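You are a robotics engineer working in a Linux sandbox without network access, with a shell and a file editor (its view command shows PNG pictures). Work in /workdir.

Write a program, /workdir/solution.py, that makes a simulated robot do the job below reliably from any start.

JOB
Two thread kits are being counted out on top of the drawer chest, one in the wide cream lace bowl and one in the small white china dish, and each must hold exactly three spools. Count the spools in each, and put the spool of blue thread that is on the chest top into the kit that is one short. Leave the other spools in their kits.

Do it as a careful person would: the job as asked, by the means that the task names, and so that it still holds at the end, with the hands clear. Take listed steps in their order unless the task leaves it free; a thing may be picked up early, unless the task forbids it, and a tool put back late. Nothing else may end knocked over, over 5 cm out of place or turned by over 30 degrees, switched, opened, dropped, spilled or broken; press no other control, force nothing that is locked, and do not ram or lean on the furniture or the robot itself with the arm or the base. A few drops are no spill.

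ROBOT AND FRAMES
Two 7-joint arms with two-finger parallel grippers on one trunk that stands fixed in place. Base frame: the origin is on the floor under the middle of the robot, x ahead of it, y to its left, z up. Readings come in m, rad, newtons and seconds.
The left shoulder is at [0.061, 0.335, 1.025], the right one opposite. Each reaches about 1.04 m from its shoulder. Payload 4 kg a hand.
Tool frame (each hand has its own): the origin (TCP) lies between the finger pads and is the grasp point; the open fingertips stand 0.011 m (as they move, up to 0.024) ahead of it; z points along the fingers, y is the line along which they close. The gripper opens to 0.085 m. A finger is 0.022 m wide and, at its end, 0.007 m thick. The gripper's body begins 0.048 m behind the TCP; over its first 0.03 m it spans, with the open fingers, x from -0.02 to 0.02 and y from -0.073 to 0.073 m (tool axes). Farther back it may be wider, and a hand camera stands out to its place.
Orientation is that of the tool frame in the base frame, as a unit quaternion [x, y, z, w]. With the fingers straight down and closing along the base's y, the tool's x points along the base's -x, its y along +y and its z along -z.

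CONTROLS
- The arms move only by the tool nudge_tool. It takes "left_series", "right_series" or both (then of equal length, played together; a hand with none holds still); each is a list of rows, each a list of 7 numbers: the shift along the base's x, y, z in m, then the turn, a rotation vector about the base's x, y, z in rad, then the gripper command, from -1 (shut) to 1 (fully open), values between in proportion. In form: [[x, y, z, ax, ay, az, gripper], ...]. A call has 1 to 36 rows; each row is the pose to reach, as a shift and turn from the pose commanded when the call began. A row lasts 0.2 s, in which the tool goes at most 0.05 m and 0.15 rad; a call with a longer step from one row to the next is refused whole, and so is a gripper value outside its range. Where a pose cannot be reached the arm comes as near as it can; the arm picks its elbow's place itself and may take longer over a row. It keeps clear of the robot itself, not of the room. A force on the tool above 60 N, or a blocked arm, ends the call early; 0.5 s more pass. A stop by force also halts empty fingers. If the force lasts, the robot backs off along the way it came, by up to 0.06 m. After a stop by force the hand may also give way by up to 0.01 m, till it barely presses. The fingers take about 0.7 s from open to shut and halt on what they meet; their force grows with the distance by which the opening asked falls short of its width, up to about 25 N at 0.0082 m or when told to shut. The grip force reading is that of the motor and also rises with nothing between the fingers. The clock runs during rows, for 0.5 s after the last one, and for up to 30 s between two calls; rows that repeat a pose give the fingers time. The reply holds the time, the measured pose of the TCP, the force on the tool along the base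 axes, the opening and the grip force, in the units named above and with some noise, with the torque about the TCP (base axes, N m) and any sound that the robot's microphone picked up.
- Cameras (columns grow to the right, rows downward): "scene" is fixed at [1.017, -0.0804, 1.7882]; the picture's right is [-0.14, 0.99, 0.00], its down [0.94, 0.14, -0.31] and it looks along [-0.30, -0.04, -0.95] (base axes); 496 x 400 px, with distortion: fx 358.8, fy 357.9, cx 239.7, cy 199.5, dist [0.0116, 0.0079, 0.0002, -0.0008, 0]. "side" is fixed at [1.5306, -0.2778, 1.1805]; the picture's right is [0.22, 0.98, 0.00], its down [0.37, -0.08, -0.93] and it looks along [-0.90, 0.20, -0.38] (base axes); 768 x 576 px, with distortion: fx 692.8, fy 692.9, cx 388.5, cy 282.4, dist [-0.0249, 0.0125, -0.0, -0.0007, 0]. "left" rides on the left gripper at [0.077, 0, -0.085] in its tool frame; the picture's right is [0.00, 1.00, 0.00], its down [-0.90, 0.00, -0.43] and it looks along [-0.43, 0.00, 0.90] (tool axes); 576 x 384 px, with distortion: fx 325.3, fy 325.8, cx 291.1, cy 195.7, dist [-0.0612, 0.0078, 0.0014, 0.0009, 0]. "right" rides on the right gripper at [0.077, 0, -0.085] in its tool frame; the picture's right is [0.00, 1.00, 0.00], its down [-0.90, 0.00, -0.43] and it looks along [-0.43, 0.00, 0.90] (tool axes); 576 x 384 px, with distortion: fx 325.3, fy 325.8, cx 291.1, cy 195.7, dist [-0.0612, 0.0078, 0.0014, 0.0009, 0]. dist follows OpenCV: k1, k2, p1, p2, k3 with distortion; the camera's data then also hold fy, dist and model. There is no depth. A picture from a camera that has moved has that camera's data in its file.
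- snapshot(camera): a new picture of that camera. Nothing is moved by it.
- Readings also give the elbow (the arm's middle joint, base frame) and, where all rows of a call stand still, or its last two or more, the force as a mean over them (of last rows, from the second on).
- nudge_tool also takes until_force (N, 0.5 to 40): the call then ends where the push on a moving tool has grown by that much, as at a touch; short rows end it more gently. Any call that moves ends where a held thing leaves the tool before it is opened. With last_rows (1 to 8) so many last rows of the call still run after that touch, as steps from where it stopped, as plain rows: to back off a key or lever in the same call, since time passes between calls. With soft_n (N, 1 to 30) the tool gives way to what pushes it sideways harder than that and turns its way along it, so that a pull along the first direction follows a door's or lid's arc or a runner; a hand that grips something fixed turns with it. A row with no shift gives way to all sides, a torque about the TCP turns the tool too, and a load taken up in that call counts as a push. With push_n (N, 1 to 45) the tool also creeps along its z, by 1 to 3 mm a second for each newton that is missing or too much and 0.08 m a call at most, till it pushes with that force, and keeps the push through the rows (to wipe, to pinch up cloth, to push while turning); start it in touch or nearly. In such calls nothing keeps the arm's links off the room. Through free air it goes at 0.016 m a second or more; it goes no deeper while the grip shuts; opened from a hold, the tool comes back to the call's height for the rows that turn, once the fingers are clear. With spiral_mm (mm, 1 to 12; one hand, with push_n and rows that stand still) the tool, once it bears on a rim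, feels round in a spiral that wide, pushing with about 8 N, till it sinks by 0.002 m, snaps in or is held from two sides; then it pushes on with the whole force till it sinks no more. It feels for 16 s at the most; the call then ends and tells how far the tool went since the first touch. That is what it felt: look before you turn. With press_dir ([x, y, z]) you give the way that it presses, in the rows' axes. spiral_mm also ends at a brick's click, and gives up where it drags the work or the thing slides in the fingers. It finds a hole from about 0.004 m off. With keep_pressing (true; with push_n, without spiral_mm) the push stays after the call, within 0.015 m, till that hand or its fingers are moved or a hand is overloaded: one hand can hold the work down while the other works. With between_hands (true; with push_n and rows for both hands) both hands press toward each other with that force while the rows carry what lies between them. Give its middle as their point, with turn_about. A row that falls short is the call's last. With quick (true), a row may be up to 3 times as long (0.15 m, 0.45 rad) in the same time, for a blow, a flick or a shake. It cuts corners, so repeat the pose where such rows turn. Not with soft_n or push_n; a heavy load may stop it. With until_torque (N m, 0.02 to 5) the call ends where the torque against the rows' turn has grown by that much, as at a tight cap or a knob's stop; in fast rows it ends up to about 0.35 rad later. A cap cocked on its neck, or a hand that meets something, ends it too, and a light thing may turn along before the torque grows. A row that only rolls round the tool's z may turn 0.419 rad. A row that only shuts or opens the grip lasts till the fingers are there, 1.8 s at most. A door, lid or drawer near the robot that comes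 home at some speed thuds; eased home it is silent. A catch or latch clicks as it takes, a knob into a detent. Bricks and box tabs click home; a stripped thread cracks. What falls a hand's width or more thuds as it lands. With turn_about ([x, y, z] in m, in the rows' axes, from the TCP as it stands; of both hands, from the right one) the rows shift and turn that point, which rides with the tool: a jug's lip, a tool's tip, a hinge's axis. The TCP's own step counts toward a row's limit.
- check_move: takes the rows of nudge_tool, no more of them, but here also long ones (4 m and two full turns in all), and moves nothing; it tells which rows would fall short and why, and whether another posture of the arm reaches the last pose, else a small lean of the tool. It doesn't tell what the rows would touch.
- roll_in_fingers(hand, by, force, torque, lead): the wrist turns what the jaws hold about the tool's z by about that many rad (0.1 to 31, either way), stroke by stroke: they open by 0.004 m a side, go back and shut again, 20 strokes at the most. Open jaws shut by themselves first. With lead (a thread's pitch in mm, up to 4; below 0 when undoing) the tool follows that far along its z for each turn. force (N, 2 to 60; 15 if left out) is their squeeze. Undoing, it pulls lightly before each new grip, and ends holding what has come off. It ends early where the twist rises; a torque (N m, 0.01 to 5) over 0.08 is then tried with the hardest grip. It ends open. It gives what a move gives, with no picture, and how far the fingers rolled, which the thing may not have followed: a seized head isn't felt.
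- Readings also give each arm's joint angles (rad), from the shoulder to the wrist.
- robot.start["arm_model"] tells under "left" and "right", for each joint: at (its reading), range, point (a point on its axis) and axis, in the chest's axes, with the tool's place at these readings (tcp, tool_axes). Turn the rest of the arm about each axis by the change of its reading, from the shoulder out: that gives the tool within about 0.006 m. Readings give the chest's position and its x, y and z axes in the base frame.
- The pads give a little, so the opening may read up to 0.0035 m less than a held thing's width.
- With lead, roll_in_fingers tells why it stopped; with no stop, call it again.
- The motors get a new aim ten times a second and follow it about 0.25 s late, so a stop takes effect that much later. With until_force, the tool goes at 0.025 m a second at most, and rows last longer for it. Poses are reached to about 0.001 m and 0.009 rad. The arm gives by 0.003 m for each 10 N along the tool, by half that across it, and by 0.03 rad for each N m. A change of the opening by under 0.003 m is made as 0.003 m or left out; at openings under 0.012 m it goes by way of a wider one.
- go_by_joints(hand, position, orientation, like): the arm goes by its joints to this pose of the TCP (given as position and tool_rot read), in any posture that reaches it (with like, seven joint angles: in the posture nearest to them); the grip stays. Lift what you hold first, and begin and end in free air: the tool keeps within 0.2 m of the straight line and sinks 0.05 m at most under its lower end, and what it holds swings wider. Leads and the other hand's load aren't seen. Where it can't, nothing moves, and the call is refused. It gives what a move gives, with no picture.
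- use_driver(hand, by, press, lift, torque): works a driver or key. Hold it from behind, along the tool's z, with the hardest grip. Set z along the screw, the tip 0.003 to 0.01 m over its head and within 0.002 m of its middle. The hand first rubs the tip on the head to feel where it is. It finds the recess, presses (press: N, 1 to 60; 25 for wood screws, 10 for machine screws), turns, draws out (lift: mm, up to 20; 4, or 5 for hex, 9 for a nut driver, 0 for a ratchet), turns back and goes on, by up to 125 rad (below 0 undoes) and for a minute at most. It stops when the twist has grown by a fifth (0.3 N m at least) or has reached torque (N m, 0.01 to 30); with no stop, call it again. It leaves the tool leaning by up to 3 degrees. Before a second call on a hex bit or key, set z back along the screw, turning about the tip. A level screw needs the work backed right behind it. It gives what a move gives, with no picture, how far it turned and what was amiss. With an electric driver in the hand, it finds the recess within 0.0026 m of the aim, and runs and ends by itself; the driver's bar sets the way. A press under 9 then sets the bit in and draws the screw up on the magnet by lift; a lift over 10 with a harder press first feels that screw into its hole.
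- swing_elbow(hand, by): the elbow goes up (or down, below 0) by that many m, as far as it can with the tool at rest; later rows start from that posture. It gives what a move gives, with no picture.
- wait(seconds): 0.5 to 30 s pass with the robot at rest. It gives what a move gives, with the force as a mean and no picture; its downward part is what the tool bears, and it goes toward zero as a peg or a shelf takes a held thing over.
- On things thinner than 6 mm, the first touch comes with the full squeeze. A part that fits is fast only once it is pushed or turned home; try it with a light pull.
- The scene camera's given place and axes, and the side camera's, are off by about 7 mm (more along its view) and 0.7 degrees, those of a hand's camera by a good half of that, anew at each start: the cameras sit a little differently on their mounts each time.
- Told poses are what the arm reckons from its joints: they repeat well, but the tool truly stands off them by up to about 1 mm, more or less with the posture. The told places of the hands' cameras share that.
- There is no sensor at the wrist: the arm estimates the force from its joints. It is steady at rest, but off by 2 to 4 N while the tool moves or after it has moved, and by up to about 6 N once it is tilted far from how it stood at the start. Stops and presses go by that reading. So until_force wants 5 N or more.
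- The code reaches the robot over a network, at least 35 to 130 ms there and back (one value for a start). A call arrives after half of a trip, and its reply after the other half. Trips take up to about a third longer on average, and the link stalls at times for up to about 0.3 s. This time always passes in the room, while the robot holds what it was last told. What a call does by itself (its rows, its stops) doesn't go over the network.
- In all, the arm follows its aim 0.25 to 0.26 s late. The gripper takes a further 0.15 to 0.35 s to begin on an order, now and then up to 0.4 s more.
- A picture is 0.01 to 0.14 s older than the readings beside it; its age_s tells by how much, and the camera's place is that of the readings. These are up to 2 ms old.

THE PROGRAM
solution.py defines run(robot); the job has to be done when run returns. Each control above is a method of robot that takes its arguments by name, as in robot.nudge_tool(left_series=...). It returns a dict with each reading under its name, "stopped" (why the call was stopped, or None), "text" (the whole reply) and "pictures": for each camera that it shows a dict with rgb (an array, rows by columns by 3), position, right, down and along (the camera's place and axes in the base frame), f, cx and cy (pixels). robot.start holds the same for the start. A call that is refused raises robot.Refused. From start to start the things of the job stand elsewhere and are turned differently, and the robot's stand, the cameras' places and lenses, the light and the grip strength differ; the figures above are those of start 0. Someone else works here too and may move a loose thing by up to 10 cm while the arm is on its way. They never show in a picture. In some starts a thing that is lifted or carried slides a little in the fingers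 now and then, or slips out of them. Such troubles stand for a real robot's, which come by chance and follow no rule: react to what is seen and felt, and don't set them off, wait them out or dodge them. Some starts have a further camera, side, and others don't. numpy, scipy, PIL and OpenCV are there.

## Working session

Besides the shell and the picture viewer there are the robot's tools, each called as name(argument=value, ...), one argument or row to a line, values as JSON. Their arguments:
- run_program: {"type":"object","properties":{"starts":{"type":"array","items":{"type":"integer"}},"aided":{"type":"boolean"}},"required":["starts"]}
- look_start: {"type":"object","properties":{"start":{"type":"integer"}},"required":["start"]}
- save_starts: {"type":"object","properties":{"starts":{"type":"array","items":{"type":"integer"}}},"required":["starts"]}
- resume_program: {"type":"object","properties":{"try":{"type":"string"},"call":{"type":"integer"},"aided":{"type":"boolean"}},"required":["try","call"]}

Start 0 reads:
t: 0.0
left_position: [0.4486, 0.1014, 1.0317]
left_tool_rot: [-0.001, 1.0, 0.0, 0.0]
left_contact_force: [0.0, 0.0, 0.0]
left_wrist_torque: [0.0, 0.0, 0.0]
left_opening: 0.0853
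left_grasp_force: 0.1
left_joint angles: [0.171, 0.41, -0.539, 1.45, 0.213, 1.339, 2.419]
left_elbow: [0.223, 0.308, 1.4119]
right_position: [0.4614, -0.2872, 1.0466]
right_tool_rot: [-0.002, 1.0, 0.001, 0.001]
right_contact_force: [0.0, 0.0, 0.0]
right_wrist_torque: [0.0, 0.0, 0.0]
right_opening: 0.0853
right_grasp_force: 0.0
right_joint angles: [-0.742, 0.623, -1.454, 1.557, 0.62, 1.513, 2.419]
right_elbow: [0.2299, -0.5, 1.3699]
chest position: [0.0003, 0.0001, 1.0249]
chest axes: [[1.0, 0.0004, 0.0], [-0.0004, 1.0, 0.0], [0.0, 0.0, 1.0]]
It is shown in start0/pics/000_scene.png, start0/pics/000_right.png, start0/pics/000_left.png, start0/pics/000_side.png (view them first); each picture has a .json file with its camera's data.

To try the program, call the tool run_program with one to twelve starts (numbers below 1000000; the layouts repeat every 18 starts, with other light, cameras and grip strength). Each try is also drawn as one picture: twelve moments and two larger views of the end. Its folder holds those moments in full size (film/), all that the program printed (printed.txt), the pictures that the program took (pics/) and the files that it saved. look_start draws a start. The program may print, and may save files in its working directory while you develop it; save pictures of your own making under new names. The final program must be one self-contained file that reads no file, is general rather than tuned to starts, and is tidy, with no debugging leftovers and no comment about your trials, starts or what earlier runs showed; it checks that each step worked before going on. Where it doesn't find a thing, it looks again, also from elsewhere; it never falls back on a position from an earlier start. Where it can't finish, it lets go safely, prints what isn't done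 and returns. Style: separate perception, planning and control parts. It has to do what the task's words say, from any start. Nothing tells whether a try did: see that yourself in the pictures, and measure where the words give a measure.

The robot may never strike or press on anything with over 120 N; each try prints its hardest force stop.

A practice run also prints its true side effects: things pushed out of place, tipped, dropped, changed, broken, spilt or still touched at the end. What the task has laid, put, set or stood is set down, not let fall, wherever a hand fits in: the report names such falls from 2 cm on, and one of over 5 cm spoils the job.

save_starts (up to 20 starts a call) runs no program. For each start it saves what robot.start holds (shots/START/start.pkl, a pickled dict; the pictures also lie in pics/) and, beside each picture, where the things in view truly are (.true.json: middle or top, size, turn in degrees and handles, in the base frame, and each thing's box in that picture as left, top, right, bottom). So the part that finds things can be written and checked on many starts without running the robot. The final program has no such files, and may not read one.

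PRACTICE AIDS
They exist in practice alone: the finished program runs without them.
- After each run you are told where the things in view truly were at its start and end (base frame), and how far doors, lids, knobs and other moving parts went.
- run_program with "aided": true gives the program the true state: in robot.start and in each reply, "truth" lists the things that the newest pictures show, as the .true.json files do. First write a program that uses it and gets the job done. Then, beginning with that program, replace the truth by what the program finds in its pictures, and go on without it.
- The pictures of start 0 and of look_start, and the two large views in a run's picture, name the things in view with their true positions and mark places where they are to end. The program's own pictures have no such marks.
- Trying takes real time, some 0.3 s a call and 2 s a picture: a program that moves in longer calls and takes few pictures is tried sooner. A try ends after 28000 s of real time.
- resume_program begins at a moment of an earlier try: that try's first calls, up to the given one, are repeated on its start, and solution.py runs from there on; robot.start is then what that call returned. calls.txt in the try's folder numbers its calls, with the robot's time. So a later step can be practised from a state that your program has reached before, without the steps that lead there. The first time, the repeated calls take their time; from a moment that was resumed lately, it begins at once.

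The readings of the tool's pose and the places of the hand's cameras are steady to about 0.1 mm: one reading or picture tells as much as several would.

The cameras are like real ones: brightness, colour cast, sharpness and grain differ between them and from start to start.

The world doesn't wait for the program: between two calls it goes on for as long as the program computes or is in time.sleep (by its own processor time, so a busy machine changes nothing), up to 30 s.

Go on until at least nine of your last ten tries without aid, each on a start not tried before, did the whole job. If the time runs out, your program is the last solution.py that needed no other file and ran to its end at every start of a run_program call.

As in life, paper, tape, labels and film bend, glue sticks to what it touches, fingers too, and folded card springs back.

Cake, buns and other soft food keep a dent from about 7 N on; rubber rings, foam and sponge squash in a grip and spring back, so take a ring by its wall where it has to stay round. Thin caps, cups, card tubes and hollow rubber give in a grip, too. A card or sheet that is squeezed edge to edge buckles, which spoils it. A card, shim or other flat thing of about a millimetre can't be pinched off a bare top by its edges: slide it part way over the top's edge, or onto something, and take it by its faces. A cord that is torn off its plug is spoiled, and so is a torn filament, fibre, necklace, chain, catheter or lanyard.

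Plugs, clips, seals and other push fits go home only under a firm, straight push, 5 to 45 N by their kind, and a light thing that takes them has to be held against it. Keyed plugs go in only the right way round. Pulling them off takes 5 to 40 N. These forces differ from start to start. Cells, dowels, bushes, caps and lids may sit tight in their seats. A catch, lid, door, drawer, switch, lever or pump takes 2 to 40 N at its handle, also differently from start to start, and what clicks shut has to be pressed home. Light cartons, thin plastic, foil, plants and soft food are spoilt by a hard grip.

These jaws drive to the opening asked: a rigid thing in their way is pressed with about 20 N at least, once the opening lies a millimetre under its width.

```bash
cd /workdir; ls -laR . | head -50; cat start0/pics/*.json; nproc; python3 -c "import cv2, scipy, numpy; print(cv2.__version__, scipy.__version__, numpy.__version__)"; pip list 2>/dev/null
```

```text
.:
total 16
drwxr-xr-x  4 agent agent 4096 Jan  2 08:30 .
drwxr-xr-x 22 root  root  4096 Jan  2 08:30 ..
drwxr-xr-x  2 agent agent 4096 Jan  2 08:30 pics
drwxr-xr-x  3 agent agent 4096 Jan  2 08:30 start0

./pics:
total 8
drwxr-xr-x 2 agent agent 4096 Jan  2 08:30 .
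drwxr-xr-x 4 agent agent 4096 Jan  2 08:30 ..

./start0:
total 12
drwxr-xr-x 3 agent agent 4096 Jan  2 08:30 .
drwxr-xr-x 4 agent agent 4096 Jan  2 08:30 ..
drwxr-xr-x 2 agent agent 4096 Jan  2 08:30 pics

./start0/pics:
total 1696
drwxr-xr-x 2 agent agent   4096 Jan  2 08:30 .
drwxr-xr-x 3 agent agent   4096 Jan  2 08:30 ..
-rw-r--r-- 1 agent agent    273 Jan  1  1970 000_left.json
-rw-r--r-- 1 agent agent 355427 Jan  1  1970 000_left.png
-rw-r--r-- 1 agent agent    274 Jan  1  1970 000_right.json
-rw-r--r-- 1 agent agent 378073 Jan  1  1970 000_right.png
-rw-r--r-- 1 agent agent    274 Jan  1  1970 000_scene.json
-rw-r--r-- 1 agent agent 353893 Jan  1  1970 000_scene.png
-rw-r--r-- 1 agent agent    274 Jan  1  1970 000_side.json
-rw-r--r-- 1 agent agent 614506 Jan  1  1970 000_side.png
{"position": [0.3729, 0.1005, 1.1166], "right": [-0.0016, 1.0, 0.0001], "down": [0.9023, 0.0014, 0.4313], "along": [0.4313, 0.0007, -0.9023], "f": 325.3, "cx": 291.1, "cy": 195.7, "fy": 325.8, "dist": [-0.0612, 0.0078, 0.0014, 0.0009, 0], "model": "radial", "age_s": 0.034}{"position": [0.3852, -0.2881, 1.1312], "right": [-0.0041, 1.0, 0.0006], "down": [0.9018, 0.0036, 0.4322], "along": [0.4322, 0.0023, -0.9018], "f": 325.3, "cx": 291.1, "cy": 195.7, "fy": 325.8, "dist": [-0.0612, 0.0078, 0.0014, 0.0009, 0], "model": "radial", "age_s": 0.035}{"position": [1.017, -0.0804, 1.7882], "right": [-0.1417, 0.9899, 0.0], "down": [0.9427, 0.135, -0.3051], "along": [-0.302, -0.0432, -0.9523], "f": 358.8, "cx": 239.7, "cy": 199.5, "fy": 357.9, "dist": [0.0116, 0.0079, 0.0002, -0.0008, 0], "model": "radial", "age_s": 0.106}{"position": [1.5306, -0.2778, 1.1805], "right": [0.221, 0.9753, 0.0], "down": [0.3694, -0.0837, -0.9255], "along": [-0.9026, 0.2045, -0.3787], "f": 692.8, "cx": 388.5, "cy": 282.4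, "fy": 692.9, "dist": [-0.0249, 0.0125, -0.0, -0.0007, 0], "model": "radial", "age_s": 0.114}2
4.12.0 1.16.1 2.3.5
```

View /workdir/start0/pics/000_scene.png

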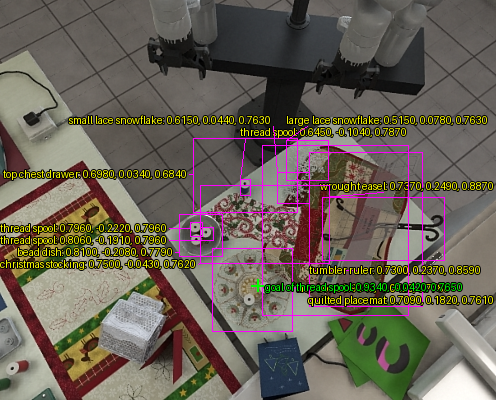

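View /workdir/start0/pics/000_side.png

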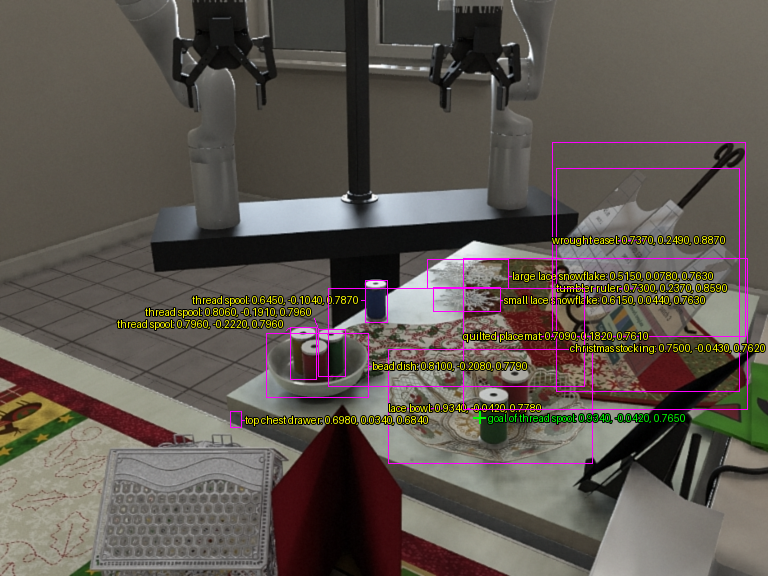

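View /workdir/start0/pics/000_left.png

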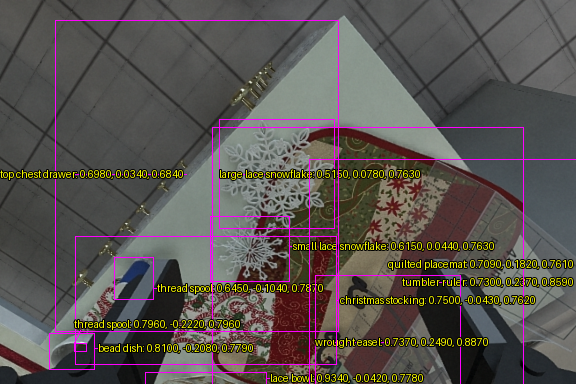

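View /workdir/start0/pics/000_right.png

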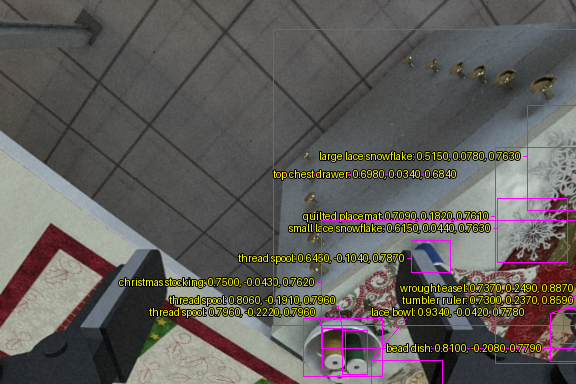

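save_starts(
  starts=[0,1,2,3,4,5,6,7,8,9,10,11,12,13,14,15,16,17],
)

```text
shots/0: start.pkl, pics/000_scene.true.json, pics/000_right.true.json, pics/000_left.true.json, pics/000_side.true.json
shots/1: start.pkl, pics/000_scene.true.json, pics/000_right.true.json, pics/000_left.true.json, pics/000_side.true.json
shots/2: start.pkl, pics/000_scene.true.json, pics/000_right.true.json, pics/000_left.true.json, pics/000_side.true.json
shots/3: start.pkl, pics/000_scene.true.json, pics/000_right.true.json, pics/000_left.true.json, pics/000_side.true.json
shots/4: start.pkl, pics/000_scene.true.json, pics/000_right.true.json, pics/000_left.true.json, pics/000_side.true.json
shots/5: start.pkl, pics/000_scene.true.json, pics/000_right.true.json, pics/000_left.true.json, pics/000_side.true.json
shots/6: start.pkl, pics/000_scene.true.json, pics/000_right.true.json, pics/000_left.true.json, pics/000_side.true.json
shots/7: start.pkl, pics/000_scene.true.json, pics/000_right.true.json, pics/000_left.true.json, pics/000_side.true.json
shots/8: start.pkl, pics/000_scene.true.json, pics/000_right.true.json, pics/000_left.true.json, pics/000_side.true.json
shots/9: start.pkl, pics/000_scene.true.json, pics/000_right.true.json, pics/000_left.true.json, pics/000_side.true.json
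shots/10: start.pkl, pics/000_scene.true.json, pics/000_right.true.json, pics/000_left.true.json, pics/000_side.true.json
shots/11: start.pkl, pics/000_scene.true.json, pics/000_right.true.json, pics/000_left.true.json, pics/000_side.true.json
shots/12: start.pkl, pics/000_scene.true.json, pics/000_right.true.json, pics/000_left.true.json, pics/000_side.true.json
shots/13: start.pkl, pics/000_scene.true.json, pics/000_right.true.json, pics/000_left.true.json, pics/000_side.true.json
shots/14: start.pkl, pics/000_scene.true.json, pics/000_right.true.json, pics/000_left.true.json, pics/000_side.true.json
shots/15: start.pkl, pics/000_scene.true.json, pics/000_right.true.json, pics/000_left.true.json, pics/000_side.true.json
shots/16: start.pkl, pics/000_scene.true.json, pics/000_right.true.json, pics/000_left.true.json, pics/000_side.true.json
shots/17: start.pkl, pics/000_scene.true.json, pics/000_right.true.json, pics/000_left.true.json, pics/000_side.true.json
```

```bash
cd /workdir; ls shots/0 shots/0/pics; cat shots/0/pics/000_scene.true.json; echo; python3 -c "
import pickle
d=pickle.load(open('shots/0/start.pkl','rb'))
for k,v in d.items():
    if k=='pictures':
        for c,p in v.items(): print(c,{a:(b if a!='rgb' else b.shape) for a,b in p.items()})
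    else: print(k,':',v)
"
```

```text
shots/0:
pics
start.pkl

shots/0/pics:
000_left.json
000_left.png
000_left.true.json
000_right.json
000_right.png
000_right.true.json
000_scene.json
000_scene.png
000_scene.true.json
000_side.json
000_side.png
000_side.true.json
{"time_s": 0.0, "things": [{"name": "thread spool", "centre": [0.645, -0.104, 0.787], "size": [0.031, 0.03, 0.054], "yaw": 122.0, "tilt": 2, "foot_top_z": [0.76, 0.815], "box": [240, 179, 250, 195]}, {"name": "lace bowl", "centre": [0.934, -0.042, 0.778], "size": [0.217, 0.217, 0.037], "yaw": -33.0, "tilt": 0, "foot_top_z": [0.76, 0.797], "box": [212, 248, 292, 331]}, {"name": "large lace snowflake", "centre": [0.515, 0.078, 0.763], "size": [0.138, 0.138, 0.002], "yaw": -33.0, "tilt": 0, "foot_top_z": [0.76, 0.767], "box": [286, 140, 328, 180]}, {"name": "small lace snowflake", "centre": [0.615, 0.044, 0.763], "size": [0.1, 0.087, 0.002], "yaw": -40.0, "tilt": 1, "foot_top_z": [0.76, 0.767], "box": [277, 172, 309, 203]}, {"name": "tumbler ruler", "centre": [0.73, 0.237, 0.859], "size": [0.476, 0.003, 0.186], "yaw": -17.0, "tilt": 37, "foot_top_z": [0.784, 0.935], "box": [309, 152, 422, 306]}, {"name": "wrought easel", "centre": [0.737, 0.249, 0.887], "size": [0.129, 0.216, 0.252], "yaw": -17.0, "tilt": 0, "foot_top_z": [0.759, 1.014], "box": [322, 197, 444, 260]}, {"name": "quilted placemat", "centre": [0.709, 0.182, 0.761], "corners": [[0.961, 0.248, 0.762], [0.548, 0.383, 0.761], [0.464, 0.116, 0.762], [0.849, -0.02, 0.762]], "top_z": 0.762, "own_corners": [[0.457, 0.14, 0.762], [0.825, -0.028, 0.762], [0.966, 0.235, 0.762], [0.59, 0.392, 0.762]], "lies_open": 1.0, "box": [262, 145, 408, 315]}, {"name": "christmas stocking", "centre": [0.75, -0.043, 0.762], "corners": [[0.838, 0.126, 0.763], [0.596, 0.154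, 0.763], [0.675, -0.157, 0.762], [0.798, -0.235, 0.762]], "top_z": 0.769, "own_corners": [[0.596, 0.128, 0.763], [0.776, -0.237, 0.762], [0.838, 0.126, 0.763], [0.685, 0.153, 0.764]], "lies_open": 1.0, "box": [200, 185, 329, 263]}, {"name": "thread spool", "centre": [0.796, -0.222, 0.796], "size": [0.031, 0.03, 0.054], "yaw": -44.0, "tilt": 2, "foot_top_z": [0.769, 0.824], "box": [190, 222, 202, 236]}, {"name": "top chest drawer", "centre": [0.698, 0.034, 0.684], "handles": [[0.43, 0.035, 0.71], [0.709, -0.243, 0.71]], "moves": "slides", "axis": [-0.71, -0.71, 0.0], "now": 0.0, "shut_open": [0.0, 0.344], "box": [193, 138, 297, 212]}, {"name": "thread spool", "centre": [0.806, -0.191, 0.796], "size": [0.031, 0.03, 0.054], "yaw": -45.0, "tilt": 1, "foot_top_z": [0.768, 0.823], "box": [200, 227, 213, 240]}, {"name": "bead dish", "centre": [0.81, -0.208, 0.779], "size": [0.12, 0.117, 0.037], "yaw": -45.0, "tilt": 3, "foot_top_z": [0.758, 0.801], "box": [179, 214, 222, 256]}]}
stopped : None
text : t: 0.0
left_position: [0.4486, 0.1014, 1.0317]
left_tool_rot: [-0.001, 1.0, 0.0, 0.0]
left_contact_force: [0.0, 0.0, 0.0]
left_wrist_torque: [0.0, 0.0, 0.0]
left_opening: 0.0853
left_grasp_force: 0.1
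left_joint angles: [0.171, 0.41, -0.539, 1.45, 0.213, 1.339, 2.419]
left_elbow: [0.223, 0.308, 1.4119]
right_position: [0.4614, -0.2872, 1.0466]
right_tool_rot: [-0.002, 1.0, 0.001, 0.001]
right_contact_force: [0.0, 0.0, 0.0]
right_wrist_torque: [0.0, 0.0, 0.0]
right_opening: 0.0853
right_grasp_force: 0.0
right_joint angles: [-0.742, 0.623, -1.454, 1.557, 0.62, 1.513, 2.419]
right_elbow: [0.2299, -0.5, 1.3699]
chest position: [0.0003, 0.0001, 1.0249]
chest axes: [[1.0, 0.0004, 0.0], [-0.0004, 1.0, 0.0], [0.0, 0.0, 1.0]]
t : 0.0
left_position : [0.4486, 0.1014, 1.0317]
left_tool_rot : [-0.001, 1.0, 0.0, 0.0]
left_contact_force : [0.0, 0.0, 0.0]
left_wrist_torque : [0.0, 0.0, 0.0]
left_opening : 0.0853
left_grasp_force : 0.1
left_joint angles : [0.171, 0.41, -0.539, 1.45, 0.213, 1.339, 2.419]
left_elbow : [0.223, 0.308, 1.4119]
right_position : [0.4614, -0.2872, 1.0466]
right_tool_rot : [-0.002, 1.0, 0.001, 0.001]
right_contact_force : [0.0, 0.0, 0.0]
right_wrist_torque : [0.0, 0.0, 0.0]
right_opening : 0.0853
right_grasp_force : 0.0
right_joint angles : [-0.742, 0.623, -1.454, 1.557, 0.62, 1.513, 2.419]
right_elbow : [0.2299, -0.5, 1.3699]
chest position : [0.0003, 0.0001, 1.0249]
chest axes : [[1.0, 0.0004, 0.0], [-0.0004, 1.0, 0.0], [0.0, 0.0, 1.0]]
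scene {'position': array([ 1.017 , -0.0804,  1.7882]), 'right': array([-0.1417,  0.9899,  0.    ]), 'down': array([ 0.9427,  0.135 , -0.3051]), 'along': array([-0.302 , -0.0432, -0.9523]), 'f': 358.8, 'cx': 239.7, 'cy': 199.5, 'fy': 357.9, 'dist': array([ 0.0116,  0.0079,  0.0002, -0.0008,  0.    ]), 'model': 'radial', 'age_s': 0.106, 'rgb': (400, 496, 3)}
right {'position': array([ 0.3852, -0.2881,  1.1312]), 'right': array([-4.1e-03,  1.0e+00,  6.0e-04]), 'down': array([0.9018, 0.0036, 0.4322]), 'along': array([ 0.4322,  0.0023, -0.9018]), 'f': 325.3, 'cx': 291.1, 'cy': 195.7, 'fy': 325.8, 'dist': array([-0.0612,  0.0078,  0.0014,  0.0009,  0.    ]), 'model': 'radial', 'age_s': 0.035, 'rgb': (384, 576, 3)}
left {'position': array([0.3729, 0.1005, 1.1166]), 'right': array([-1.6e-03,  1.0e+00,  1.0e-04]), 'down': array([0.9023, 0.0014, 0.4313]), 'along': array([ 4.313e-01,  7.000e-04, -9.023e-01]), 'f': 325.3, 'cx': 291.1, 'cy': 195.7, 'fy': 325.8, 'dist': array([-0.0612,  0.0078,  0.0014,  0.0009,  0.    ]), 'model': 'radial', 'age_s': 0.034, 'rgb': (384, 576, 3)}
side {'position': array([ 1.5306, -0.2778,  1.1805]), 'right': array([0.221 , 0.9753, 0.    ]), 'down': array([ 0.3694, -0.0837, -0.9255]), 'along': array([-0.9026,  0.2045, -0.3787]), 'f': 692.8, 'cx': 388.5, 'cy': 282.4, 'fy': 692.9, 'dist': array([-0.0249,  0.0125, -0.    , -0.0007,  0.    ]), 'model': 'radial', 'age_s': 0.114, 'rgb': (576, 768, 3)}
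arm_model : {'left': {'at': [0.17069, 0.4098, -0.53948, 1.45107, 0.21241, 1.33954, 2.41815], 'range': [[-3.05433, 3.05433], [-2.19911, 2.19911], [-3.05433, 3.05433], [0.03491, 2.53073], [-3.05433, 3.05433], [-2.04204, 2.04204], [-3.05433, 3.05433]], 'point': [[0.06, 0.33, -0.1284], [0.0609, 0.3353, 0.0], [0.1446, 0.3273, 0.193], [0.2233, 0.3082, 0.3872], [0.3716, 0.1692, 0.3406], [0.4489, 0.101, 0.3163], [0.4487, 0.101, 0.1488]], 'axis': [[0.0, 0.0, -1.0], [0.1698, 0.9855, 0.0], [0.3927, -0.0677, 0.9172], [0.61, 0.7655, -0.2047], [0.7302, -0.6434, -0.2299], [0.6612, 0.7503, 0.0005], [-0.0001, 0.0008, -1.0]], 'slides': [False, False, False, False, False, False, False], 'tcp': [0.4487, 0.1011, 0.0068], 'tool_axes': [[-1.0, -0.001, 0.0001], [-0.001, 1.0, 0.0008], [-0.0001, 0.0008, -1.0]]}, 'right': {'at': [-0.74159, 0.62343, -1.45421, 1.55614, 0.61907, 1.51303, 2.4192], 'range': [[-3.05433, 3.05433], [-2.19911, 2.19911], [-3.05433, 3.05433], [0.03491, 2.53073], [-3.05433, 3.05433], [-2.04204, 2.04204], [-3.05433, 3.05433]], 'point': [[0.06, -0.33, -0.1284], [0.0564, -0.334, 0.0], [0.1426, -0.4216, 0.1708], [0.2299, -0.5006, 0.3453], [0.3822, -0.3584, 0.3373], [0.4612, -0.2881, 0.3314], [0.4613, -0.2877, 0.1639]], 'axis': [[0.0, 0.0, 1.0], [0.6755, 0.7374, 0.0], [-0.4305, 0.3943, -0.8119], [-0.516, 0.6305, 0.5798], [-0.7467, -0.6627, 0.056], [-0.6638, 0.7479, 0.0006], [-0.0009, -0.0016, 1.0]], 'slides': [False, False, False, False, False, False, False], 'tcp': [0.4614, -0.2875, 0.0219], 'tool_axes': [[-1.0, -0.0035, -0.0009], [-0.0035, 1.0, 0.0016], [0.0009, 0.0016, -1.0]]}}
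```

```bash
cd /workdir; python3 -c "
import pickle, json, glob
for s in range(18):
    d=pickle.load(open(f'shots/{s}/start.pkl','rb'))
    print('== ',s, list(d['pictures']), d['left_position'], d['right_position'], d['chest position'], d['pictures']['scene']['position'], d['pictures']['scene']['f'],d['pictures']['scene']['rgb'].shape, d['pictures']['left']['f'], d['pictures']['left']['rgb'].shape)
    seen={}
    for f in glob.glob(f'shots/{s}/pics/*.true.json'):
        for t in json.load(open(f))['things']:
            seen[(t['name'],tuple(t['centre']))]=t
    for k,t in sorted(seen.items()):
        if any(w in k[0] for w in ['spool','bowl','dish','easel','ruler']): print('   ',k, t.get('size'), t.get('yaw'), t.get('tilt'), t.get('foot_top_z'))
    print('    other:', sorted(set(k[0] for k in seen if not any(w in k[0] for w in ['spool','bowl','dish','easel','ruler']))))
"
```

```text
==  0 ['scene', 'right', 'left', 'side'] [0.4486, 0.1014, 1.0317] [0.4614, -0.2872, 1.0466] [0.0003, 0.0001, 1.0249] [ 1.017  -0.0804  1.7882] 358.8 (400, 496, 3) 325.3 (384, 576, 3)
    ('bead dish', (0.81, -0.208, 0.779)) [0.12, 0.117, 0.037] -45.0 3 [0.758, 0.801]
    ('lace bowl', (0.934, -0.042, 0.778)) [0.217, 0.217, 0.037] -33.0 0 [0.76, 0.797]
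    ('thread spool', (0.645, -0.104, 0.787)) [0.031, 0.03, 0.054] 122.0 2 [0.76, 0.815]
    ('thread spool', (0.796, -0.222, 0.796)) [0.031, 0.03, 0.054] -44.0 2 [0.769, 0.824]
    ('thread spool', (0.806, -0.191, 0.796)) [0.031, 0.03, 0.054] -45.0 1 [0.768, 0.823]
    ('tumbler ruler', (0.73, 0.237, 0.859)) [0.476, 0.003, 0.186] -17.0 37 [0.784, 0.935]
    ('wrought easel', (0.737, 0.249, 0.887)) [0.129, 0.216, 0.252] -17.0 0 [0.759, 1.014]
    other: ['christmas stocking', 'large lace snowflake', 'quilted placemat', 'small lace snowflake', 'top chest drawer']
==  1 ['scene', 'right', 'left', 'side'] [0.5116, 0.1832, 1.0147] [0.4519, -0.3021, 1.0539] [-0.0001, -0.0001, 1.0248] [ 0.706  -0.0179  1.8397] 463.2 (400, 496, 3) 325.3 (384, 576, 3)
    ('bead dish', (0.774, -0.244, 0.779)) [0.12, 0.117, 0.037] -45.0 2 [0.758, 0.801]
    ('lace bowl', (0.899, -0.078, 0.778)) [0.217, 0.217, 0.037] -33.0 0 [0.76, 0.797]
    ('thread spool', (0.561, -0.09, 0.787)) [0.031, 0.03, 0.054] -160.0 0 [0.76, 0.814]
    ('thread spool', (0.761, -0.258, 0.796)) [0.031, 0.03, 0.054] -44.0 2 [0.769, 0.824]
    ('thread spool', (0.77, -0.226, 0.796)) [0.031, 0.03, 0.054] -45.0 1 [0.768, 0.823]
    ('thread spool', (0.793, -0.248, 0.795)) [0.031, 0.03, 0.054] -45.0 4 [0.766, 0.823]
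    ('tumbler ruler', (0.695, 0.201, 0.859)) [0.476, 0.003, 0.186] -17.0 37 [0.784, 0.935]
    ('wrought easel', (0.702, 0.214, 0.887)) [0.129, 0.216, 0.252] -17.0 0 [0.759, 1.014]
    other: ['christmas stocking', 'large lace snowflake', 'quilted placemat', 'small lace snowflake', 'top chest drawer']
==  2 ['scene', 'right', 'left', 'side'] [0.4298, 0.1624, 1.0773] [0.4306, -0.1623, 1.0741] [-0.0001, 0.0002, 1.0249] [0.7817 0.0085 1.842 ] 320.9 (400, 496, 3) 325.3 (384, 576, 3)
    ('lace bowl', (0.934, -0.042, 0.778)) [0.217, 0.217, 0.037] -33.0 0 [0.76, 0.797]
    ('thread spool', (0.653, -0.049, 0.787)) [0.031, 0.03, 0.054] -124.0 0 [0.76, 0.814]
    ('tumbler ruler', (0.73, 0.237, 0.859)) [0.476, 0.003, 0.186] -17.0 37 [0.784, 0.935]
    ('wrought easel', (0.737, 0.249, 0.887)) [0.129, 0.216, 0.252] -17.0 0 [0.759, 1.014]
    other: ['large lace snowflake', 'quilted placemat', 'small lace snowflake']
==  3 ['scene', 'right', 'left', 'side'] [0.5014, 0.2101, 1.012] [0.4495, -0.3047, 1.11] [-0.0, -0.0001, 1.0248] [ 1.0654 -0.0167  2.1307] 468.7 (400, 496, 3) 325.3 (384, 576, 3)
    ('lace bowl', (0.899, -0.078, 0.778)) [0.217, 0.217, 0.037] -33.0 0 [0.76, 0.797]
    ('thread spool', (0.513, -0.068, 0.787)) [0.031, 0.03, 0.054] -25.0 0 [0.76, 0.814]
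    ('thread spool', (0.761, -0.257, 0.796)) [0.031, 0.03, 0.054] -44.0 2 [0.769, 0.824]
    ('tumbler ruler', (0.695, 0.201, 0.859)) [0.476, 0.003, 0.186] -17.0 37 [0.784, 0.935]
    ('wrought easel', (0.702, 0.214, 0.887)) [0.129, 0.216, 0.252] -17.0 0 [0.759, 1.014]
    other: ['christmas stocking', 'large lace snowflake', 'quilted placemat', 'small lace snowflake', 'top chest drawer']
==  4 ['scene', 'right', 'left', 'side'] [0.375, 0.0322, 1.0196] [0.4469, -0.3094, 1.1082] [0.0, 0.0001, 1.0247] [ 0.9909 -0.1328  1.8061] 350.3 (400, 496, 3) 325.3 (384, 576, 3)
    ('lace bowl', (0.934, -0.184, 0.778)) [0.217, 0.217, 0.037] -33.0 0 [0.76, 0.797]
    ('thread spool', (0.575, -0.19, 0.787)) [0.031, 0.03, 0.054] -179.0 0 [0.76, 0.814]
    ('tumbler ruler', (0.73, 0.095, 0.859)) [0.476, 0.003, 0.186] -17.0 37 [0.784, 0.935]
    ('wrought easel', (0.737, 0.108, 0.887)) [0.129, 0.216, 0.252] -17.0 0 [0.759, 1.014]
    other: ['large lace snowflake', 'quilted placemat', 'small lace snowflake']
==  5 ['scene', 'right', 'left', 'side'] [0.5041, 0.2032, 1.0537] [0.4487, -0.3063, 1.1026] [0.0001, 0.0001, 1.0248] [ 0.9756 -0.0937  1.7911] 343.5 (400, 496, 3) 325.3 (384, 576, 3)
    ('lace bowl', (0.899, -0.078, 0.778)) [0.217, 0.217, 0.037] -33.0 0 [0.76, 0.797]
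    ('thread spool', (0.535, -0.082, 0.787)) [0.031, 0.03, 0.054] 114.0 0 [0.76, 0.814]
    ('thread spool', (0.761, -0.258, 0.796)) [0.031, 0.03, 0.054] -44.0 2 [0.769, 0.824]
    ('tumbler ruler', (0.695, 0.201, 0.859)) [0.476, 0.003, 0.186] -17.0 37 [0.784, 0.935]
    ('wrought easel', (0.702, 0.214, 0.887)) [0.129, 0.216, 0.252] -17.0 0 [0.759, 1.014]
    other: ['christmas stocking', 'large lace snowflake', 'quilted placemat', 'small lace snowflake']
==  6 ['scene', 'right', 'left', 'side'] [0.442, 0.1252, 1.0965] [0.5162, -0.2665, 1.0246] [-0.0001, -0.0001, 1.0248] [ 0.7807 -0.0878  1.8187] 329.8 (400, 496, 3) 325.3 (384, 576, 3)
    ('bead dish', (0.774, -0.244, 0.779)) [0.12, 0.117, 0.037] -45.0 2 [0.758, 0.801]
    ('lace bowl', (0.899, -0.078, 0.778)) [0.217, 0.217, 0.037] -33.0 0 [0.76, 0.797]
    ('thread spool', (0.549, -0.086, 0.787)) [0.031, 0.03, 0.054] 80.0 0 [0.76, 0.814]
    ('thread spool', (0.761, -0.258, 0.796)) [0.031, 0.03, 0.054] -44.0 2 [0.769, 0.824]
    ('thread spool', (0.77, -0.226, 0.796)) [0.031, 0.03, 0.054] -46.0 1 [0.768, 0.823]
    ('thread spool', (0.793, -0.248, 0.795)) [0.031, 0.03, 0.054] -45.0 4 [0.766, 0.823]
    ('tumbler ruler', (0.695, 0.201, 0.859)) [0.476, 0.003, 0.186] -17.0 37 [0.784, 0.935]
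    ('wrought easel', (0.702, 0.214, 0.887)) [0.129, 0.216, 0.252] -17.0 0 [0.759, 1.014]
    other: ['christmas stocking', 'large lace snowflake', 'quilted placemat', 'small lace snowflake']
==  7 ['scene', 'right', 'left', 'side'] [0.5079, 0.1939, 1.0198] [0.4837, -0.2482, 1.0793] [0.0, 0.0, 1.0248] [0.7711 0.2738 1.7563] 489.8 (400, 496, 3) 325.3 (384, 576, 3)
    ('bead dish', (0.774, -0.244, 0.779)) [0.12, 0.117, 0.037] -45.0 2 [0.758, 0.801]
    ('lace bowl', (0.899, -0.078, 0.778)) [0.217, 0.217, 0.037] -33.0 0 [0.76, 0.797]
    ('thread spool', (0.563, -0.109, 0.787)) [0.031, 0.03, 0.054] 48.0 0 [0.76, 0.814]
    ('thread spool', (0.761, -0.257, 0.796)) [0.031, 0.03, 0.054] -44.0 2 [0.769, 0.824]
    ('thread spool', (0.77, -0.226, 0.796)) [0.031, 0.03, 0.054] -46.0 1 [0.768, 0.823]
    ('thread spool', (0.793, -0.248, 0.795)) [0.031, 0.03, 0.054] -45.0 4 [0.766, 0.823]
    ('tumbler ruler', (0.695, 0.201, 0.859)) [0.476, 0.003, 0.186] -17.0 37 [0.784, 0.935]
    ('wrought easel', (0.702, 0.214, 0.887)) [0.129, 0.216, 0.252] -17.0 0 [0.759, 1.014]
    other: ['christmas stocking', 'large lace snowflake', 'quilted placemat', 'small lace snowflake', 'top chest drawer']
==  8 ['scene', 'right', 'left', 'side'] [0.4418, 0.1265, 1.0604] [0.4696, -0.2741, 1.0874] [-0.0001, -0.0, 1.0248] [ 0.9977 -0.1668  1.815 ] 319.9 (400, 496, 3) 325.3 (384, 576, 3)
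    ('lace bowl', (0.97, -0.078, 0.778)) [0.217, 0.217, 0.037] -33.0 0 [0.76, 0.797]
    ('thread spool', (0.605, -0.085, 0.787)) [0.031, 0.03, 0.054] -73.0 0 [0.76, 0.814]
    ('tumbler ruler', (0.765, 0.201, 0.859)) [0.476, 0.003, 0.186] -17.0 37 [0.784, 0.935]
    ('wrought easel', (0.773, 0.214, 0.887)) [0.129, 0.216, 0.252] -17.0 0 [0.759, 1.014]
    other: ['large lace snowflake', 'quilted placemat', 'small lace snowflake']
==  9 ['scene', 'right', 'left', 'side'] [0.4436, 0.1212, 1.0781] [0.5201, -0.3442, 1.0152] [-0.0001, 0.0001, 1.0248] [0.9595 0.0426 1.8229] 375.7 (400, 496, 3) 325.3 (384, 576, 3)
    ('bead dish', (0.845, -0.314, 0.779)) [0.12, 0.117, 0.037] -45.0 2 [0.758, 0.801]
    ('lace bowl', (0.97, -0.148, 0.778)) [0.217, 0.217, 0.037] -33.0 0 [0.76, 0.797]
    ('thread spool', (0.614, -0.145, 0.787)) [0.031, 0.03, 0.054] 142.0 0 [0.76, 0.814]
    ('thread spool', (0.831, -0.328, 0.796)) [0.031, 0.03, 0.054] -44.0 2 [0.769, 0.824]
    ('thread spool', (0.841, -0.297, 0.796)) [0.031, 0.03, 0.054] -46.0 1 [0.768, 0.823]
    ('thread spool', (0.864, -0.319, 0.795)) [0.031, 0.03, 0.054] -45.0 4 [0.766, 0.823]
    ('tumbler ruler', (0.765, 0.13, 0.859)) [0.476, 0.003, 0.186] -17.0 37 [0.784, 0.935]
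    ('wrought easel', (0.773, 0.143, 0.887)) [0.129, 0.216, 0.252] -17.0 0 [0.759, 1.014]
    other: ['christmas stocking', 'large lace snowflake', 'quilted placemat', 'small lace snowflake']
==  10 ['scene', 'right', 'left', 'side'] [0.4446, 0.1164, 1.1061] [0.475, -0.4057, 1.0132] [0.0, 0.0001, 1.025] [0.9359 0.0675 1.8083] 419.6 (400, 496, 3) 325.3 (384, 576, 3)
    ('bead dish', (0.81, -0.35, 0.779)) [0.12, 0.117, 0.037] -45.0 2 [0.758, 0.801]
    ('lace bowl', (0.934, -0.184, 0.778)) [0.217, 0.217, 0.037] -33.0 0 [0.76, 0.797]
    ('thread spool', (0.646, -0.208, 0.787)) [0.031, 0.03, 0.054] -38.0 0 [0.76, 0.814]
    ('thread spool', (0.796, -0.364, 0.796)) [0.031, 0.03, 0.054] -44.0 2 [0.769, 0.824]
    ('thread spool', (0.806, -0.332, 0.796)) [0.031, 0.03, 0.054] -46.0 1 [0.768, 0.823]
    ('thread spool', (0.828, -0.354, 0.795)) [0.031, 0.03, 0.054] -45.0 4 [0.766, 0.823]
    ('tumbler ruler', (0.73, 0.095, 0.859)) [0.476, 0.003, 0.186] -17.0 37 [0.784, 0.935]
    ('wrought easel', (0.737, 0.108, 0.887)) [0.129, 0.216, 0.252] -17.0 0 [0.759, 1.014]
    other: ['christmas stocking', 'large lace snowflake', 'quilted placemat', 'small lace snowflake']
==  11 ['scene', 'right', 'left', 'side'] [0.4435, 0.1205, 1.0699] [0.4121, -0.2044, 1.1001] [0.0001, 0.0002, 1.0248] [ 0.6523 -0.3815  1.7731] 504.5 (400, 496, 3) 325.3 (384, 576, 3)
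    ('lace bowl', (0.899, -0.078, 0.778)) [0.217, 0.217, 0.037] -33.0 0 [0.76, 0.797]
    ('thread spool', (0.612, -0.073, 0.787)) [0.031, 0.03, 0.054] 136.0 0 [0.76, 0.814]
    ('tumbler ruler', (0.695, 0.201, 0.859)) [0.476, 0.003, 0.186] -17.0 37 [0.784, 0.935]
    ('wrought easel', (0.702, 0.213, 0.887)) [0.129, 0.216, 0.252] -17.0 0 [0.759, 1.014]
    other: ['christmas stocking', 'large lace snowflake', 'quilted placemat', 'small lace snowflake']
==  12 ['scene', 'right', 'left', 'side'] [0.5108, 0.1848, 1.0383] [0.4824, -0.2504, 1.0199] [-0.0, -0.0001, 1.0248] [ 1.01   -0.0637  1.7604] 361.3 (400, 496, 3) 325.3 (384, 576, 3)
    ('bead dish', (0.774, -0.244, 0.779)) [0.12, 0.117, 0.037] -45.0 2 [0.758, 0.801]
    ('lace bowl', (0.899, -0.078, 0.778)) [0.217, 0.217, 0.037] -33.0 0 [0.76, 0.797]
    ('thread spool', (0.611, -0.082, 0.787)) [0.031, 0.03, 0.054] -32.0 0 [0.76, 0.814]
    ('thread spool', (0.761, -0.258, 0.796)) [0.031, 0.03, 0.054] -44.0 2 [0.769, 0.824]
    ('thread spool', (0.77, -0.226, 0.796)) [0.031, 0.03, 0.054] -46.0 1 [0.768, 0.823]
    ('thread spool', (0.793, -0.248, 0.795)) [0.031, 0.03, 0.054] -45.0 4 [0.766, 0.823]
    ('tumbler ruler', (0.695, 0.201, 0.859)) [0.476, 0.003, 0.186] -17.0 37 [0.784, 0.935]
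    ('wrought easel', (0.702, 0.214, 0.887)) [0.129, 0.216, 0.252] -17.0 0 [0.759, 1.014]
    other: ['christmas stocking', 'large lace snowflake', 'quilted placemat', 'small lace snowflake', 'top chest drawer']
==  13 ['scene', 'right', 'left', 'side'] [0.5058, 0.2001, 1.0418] [0.4626, -0.286, 1.0184] [0.0001, 0.0001, 1.0247] [0.8436 0.0182 1.8596] 327.7 (400, 496, 3) 325.3 (384, 576, 3)
    ('lace bowl', (0.97, -0.078, 0.778)) [0.217, 0.217, 0.037] -33.0 0 [0.76, 0.797]
    ('thread spool', (0.622, -0.082, 0.787)) [0.031, 0.03, 0.054] 137.0 0 [0.76, 0.814]
    ('thread spool', (0.831, -0.257, 0.796)) [0.031, 0.03, 0.054] -44.0 2 [0.769, 0.824]
    ('thread spool', (0.841, -0.226, 0.796)) [0.031, 0.03, 0.054] -46.0 1 [0.768, 0.823]
    ('tumbler ruler', (0.765, 0.201, 0.859)) [0.476, 0.003, 0.186] -17.0 37 [0.784, 0.935]
    ('wrought easel', (0.773, 0.214, 0.887)) [0.129, 0.216, 0.252] -17.0 0 [0.759, 1.014]
    other: ['large lace snowflake', 'quilted placemat', 'small lace snowflake']
==  14 ['scene', 'right', 'left', 'side'] [0.4516, 0.0858, 1.0296] [0.4475, -0.3086, 1.057] [-0.0, 0.0001, 1.0249] [ 0.9662 -0.1763  1.8064] 329.9 (400, 496, 3) 325.3 (384, 576, 3)
    ('lace bowl', (0.934, -0.113, 0.778)) [0.217, 0.217, 0.037] -33.0 0 [0.76, 0.797]
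    ('thread spool', (0.6, -0.12, 0.787)) [0.031, 0.03, 0.054] 45.0 0 [0.76, 0.814]
    ('thread spool', (0.796, -0.293, 0.796)) [0.031, 0.03, 0.054] -44.0 2 [0.769, 0.824]
    ('thread spool', (0.806, -0.261, 0.796)) [0.031, 0.03, 0.054] -45.0 1 [0.768, 0.823]
    ('tumbler ruler', (0.73, 0.166, 0.859)) [0.476, 0.003, 0.186] -17.0 37 [0.784, 0.935]
    ('wrought easel', (0.737, 0.178, 0.887)) [0.129, 0.216, 0.252] -17.0 0 [0.759, 1.014]
    other: ['christmas stocking', 'large lace snowflake', 'quilted placemat', 'small lace snowflake', 'top chest drawer']
==  15 ['scene', 'right', 'left', 'side'] [0.4459, 0.1121, 1.0662] [0.3976, -0.2306, 1.1102] [-0.0001, -0.0001, 1.0249] [0.6421 0.083  1.8249] 448.6 (400, 496, 3) 325.3 (384, 576, 3)
    ('lace bowl', (0.899, -0.078, 0.778)) [0.217, 0.217, 0.037] -33.0 0 [0.76, 0.797]
    ('thread spool', (0.534, -0.066, 0.787)) [0.031, 0.03, 0.054] 82.0 0 [0.76, 0.814]
    ('tumbler ruler', (0.695, 0.201, 0.859)) [0.476, 0.003, 0.186] -17.0 37 [0.784, 0.935]
    ('wrought easel', (0.702, 0.213, 0.887)) [0.129, 0.216, 0.252] -17.0 0 [0.759, 1.014]
    other: ['christmas stocking', 'large lace snowflake', 'quilted placemat', 'small lace snowflake']
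==  16 ['scene', 'right', 'left', 'side'] [0.5253, 0.14, 1.0258] [0.5428, -0.4052, 1.0378] [0.0002, -0.0, 1.0248] [ 0.8407 -0.0482  1.8102] 353.9 (400, 496, 3) 325.3 (384, 576, 3)
    ('bead dish', (0.739, -0.279, 0.779)) [0.12, 0.117, 0.037] -45.0 2 [0.758, 0.801]
    ('lace bowl', (0.864, -0.113, 0.778)) [0.217, 0.217, 0.037] -33.0 0 [0.76, 0.797]
    ('thread spool', (0.484, -0.104, 0.787)) [0.031, 0.03, 0.054] 27.0 0 [0.76, 0.814]
    ('thread spool', (0.725, -0.293, 0.796)) [0.031, 0.03, 0.054] -44.0 2 [0.769, 0.824]
    ('thread spool', (0.735, -0.261, 0.796)) [0.031, 0.03, 0.054] -46.0 1 [0.768, 0.823]
    ('thread spool', (0.758, -0.284, 0.795)) [0.031, 0.03, 0.054] -45.0 4 [0.766, 0.823]
    ('tumbler ruler', (0.659, 0.166, 0.859)) [0.476, 0.003, 0.186] -17.0 37 [0.784, 0.935]
    ('wrought easel', (0.667, 0.178, 0.887)) [0.129, 0.216, 0.252] -17.0 0 [0.759, 1.014]
    other: ['christmas stocking', 'large lace snowflake', 'quilted placemat', 'small lace snowflake', 'top chest drawer']
==  17 ['scene', 'right', 'left', 'side'] [0.4266, 0.1717, 1.0713] [0.4552, -0.2972, 1.0386] [0.0001, -0.0001, 1.0249] [ 0.9754 -0.197   1.7857] 335.4 (400, 496, 3) 325.3 (384, 576, 3)
    ('bead dish', (0.774, -0.244, 0.779)) [0.12, 0.117, 0.037] -45.0 2 [0.758, 0.801]
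    ('lace bowl', (0.899, -0.078, 0.778)) [0.217, 0.217, 0.037] -33.0 0 [0.76, 0.797]
    ('thread spool', (0.553, -0.086, 0.787)) [0.031, 0.03, 0.054] 59.0 0 [0.76, 0.814]
    ('thread spool', (0.761, -0.258, 0.796)) [0.031, 0.03, 0.054] -44.0 2 [0.769, 0.824]
    ('thread spool', (0.77, -0.226, 0.796)) [0.031, 0.03, 0.054] -46.0 1 [0.768, 0.823]
    ('thread spool', (0.793, -0.248, 0.795)) [0.031, 0.03, 0.054] -45.0 4 [0.766, 0.823]
    ('tumbler ruler', (0.695, 0.201, 0.859)) [0.476, 0.003, 0.186] -17.0 37 [0.784, 0.935]
    ('wrought easel', (0.702, 0.214, 0.887)) [0.129, 0.216, 0.252] -17.0 0 [0.759, 1.014]
    other: ['christmas stocking', 'large lace snowflake', 'quilted placemat', 'small lace snowflake']
```

```bash
cd /workdir; mkdir -p dev; python3 -c "
import pickle, cv2, numpy as np
for g in range(3):
    ims=[]
    for s in range(g*6,g*6+6):
        d=pickle.load(open(f'shots/{s}/start.pkl','rb'))
        im=d['pictures']['scene']['rgb'][:,:,::-1].copy()
        im=cv2.resize(im,(620,500),interpolation=cv2.INTER_CUBIC)
        cv2.putText(im,str(s),(5,25),0,0.9,(0,255,255),2)
        ims.append(im)
    cv2.imwrite(f'dev/scene{g}.png',np.vstack([np.hstack(ims[:3]),np.hstack(ims[3:])]))
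"
```

```text
(no output)
```

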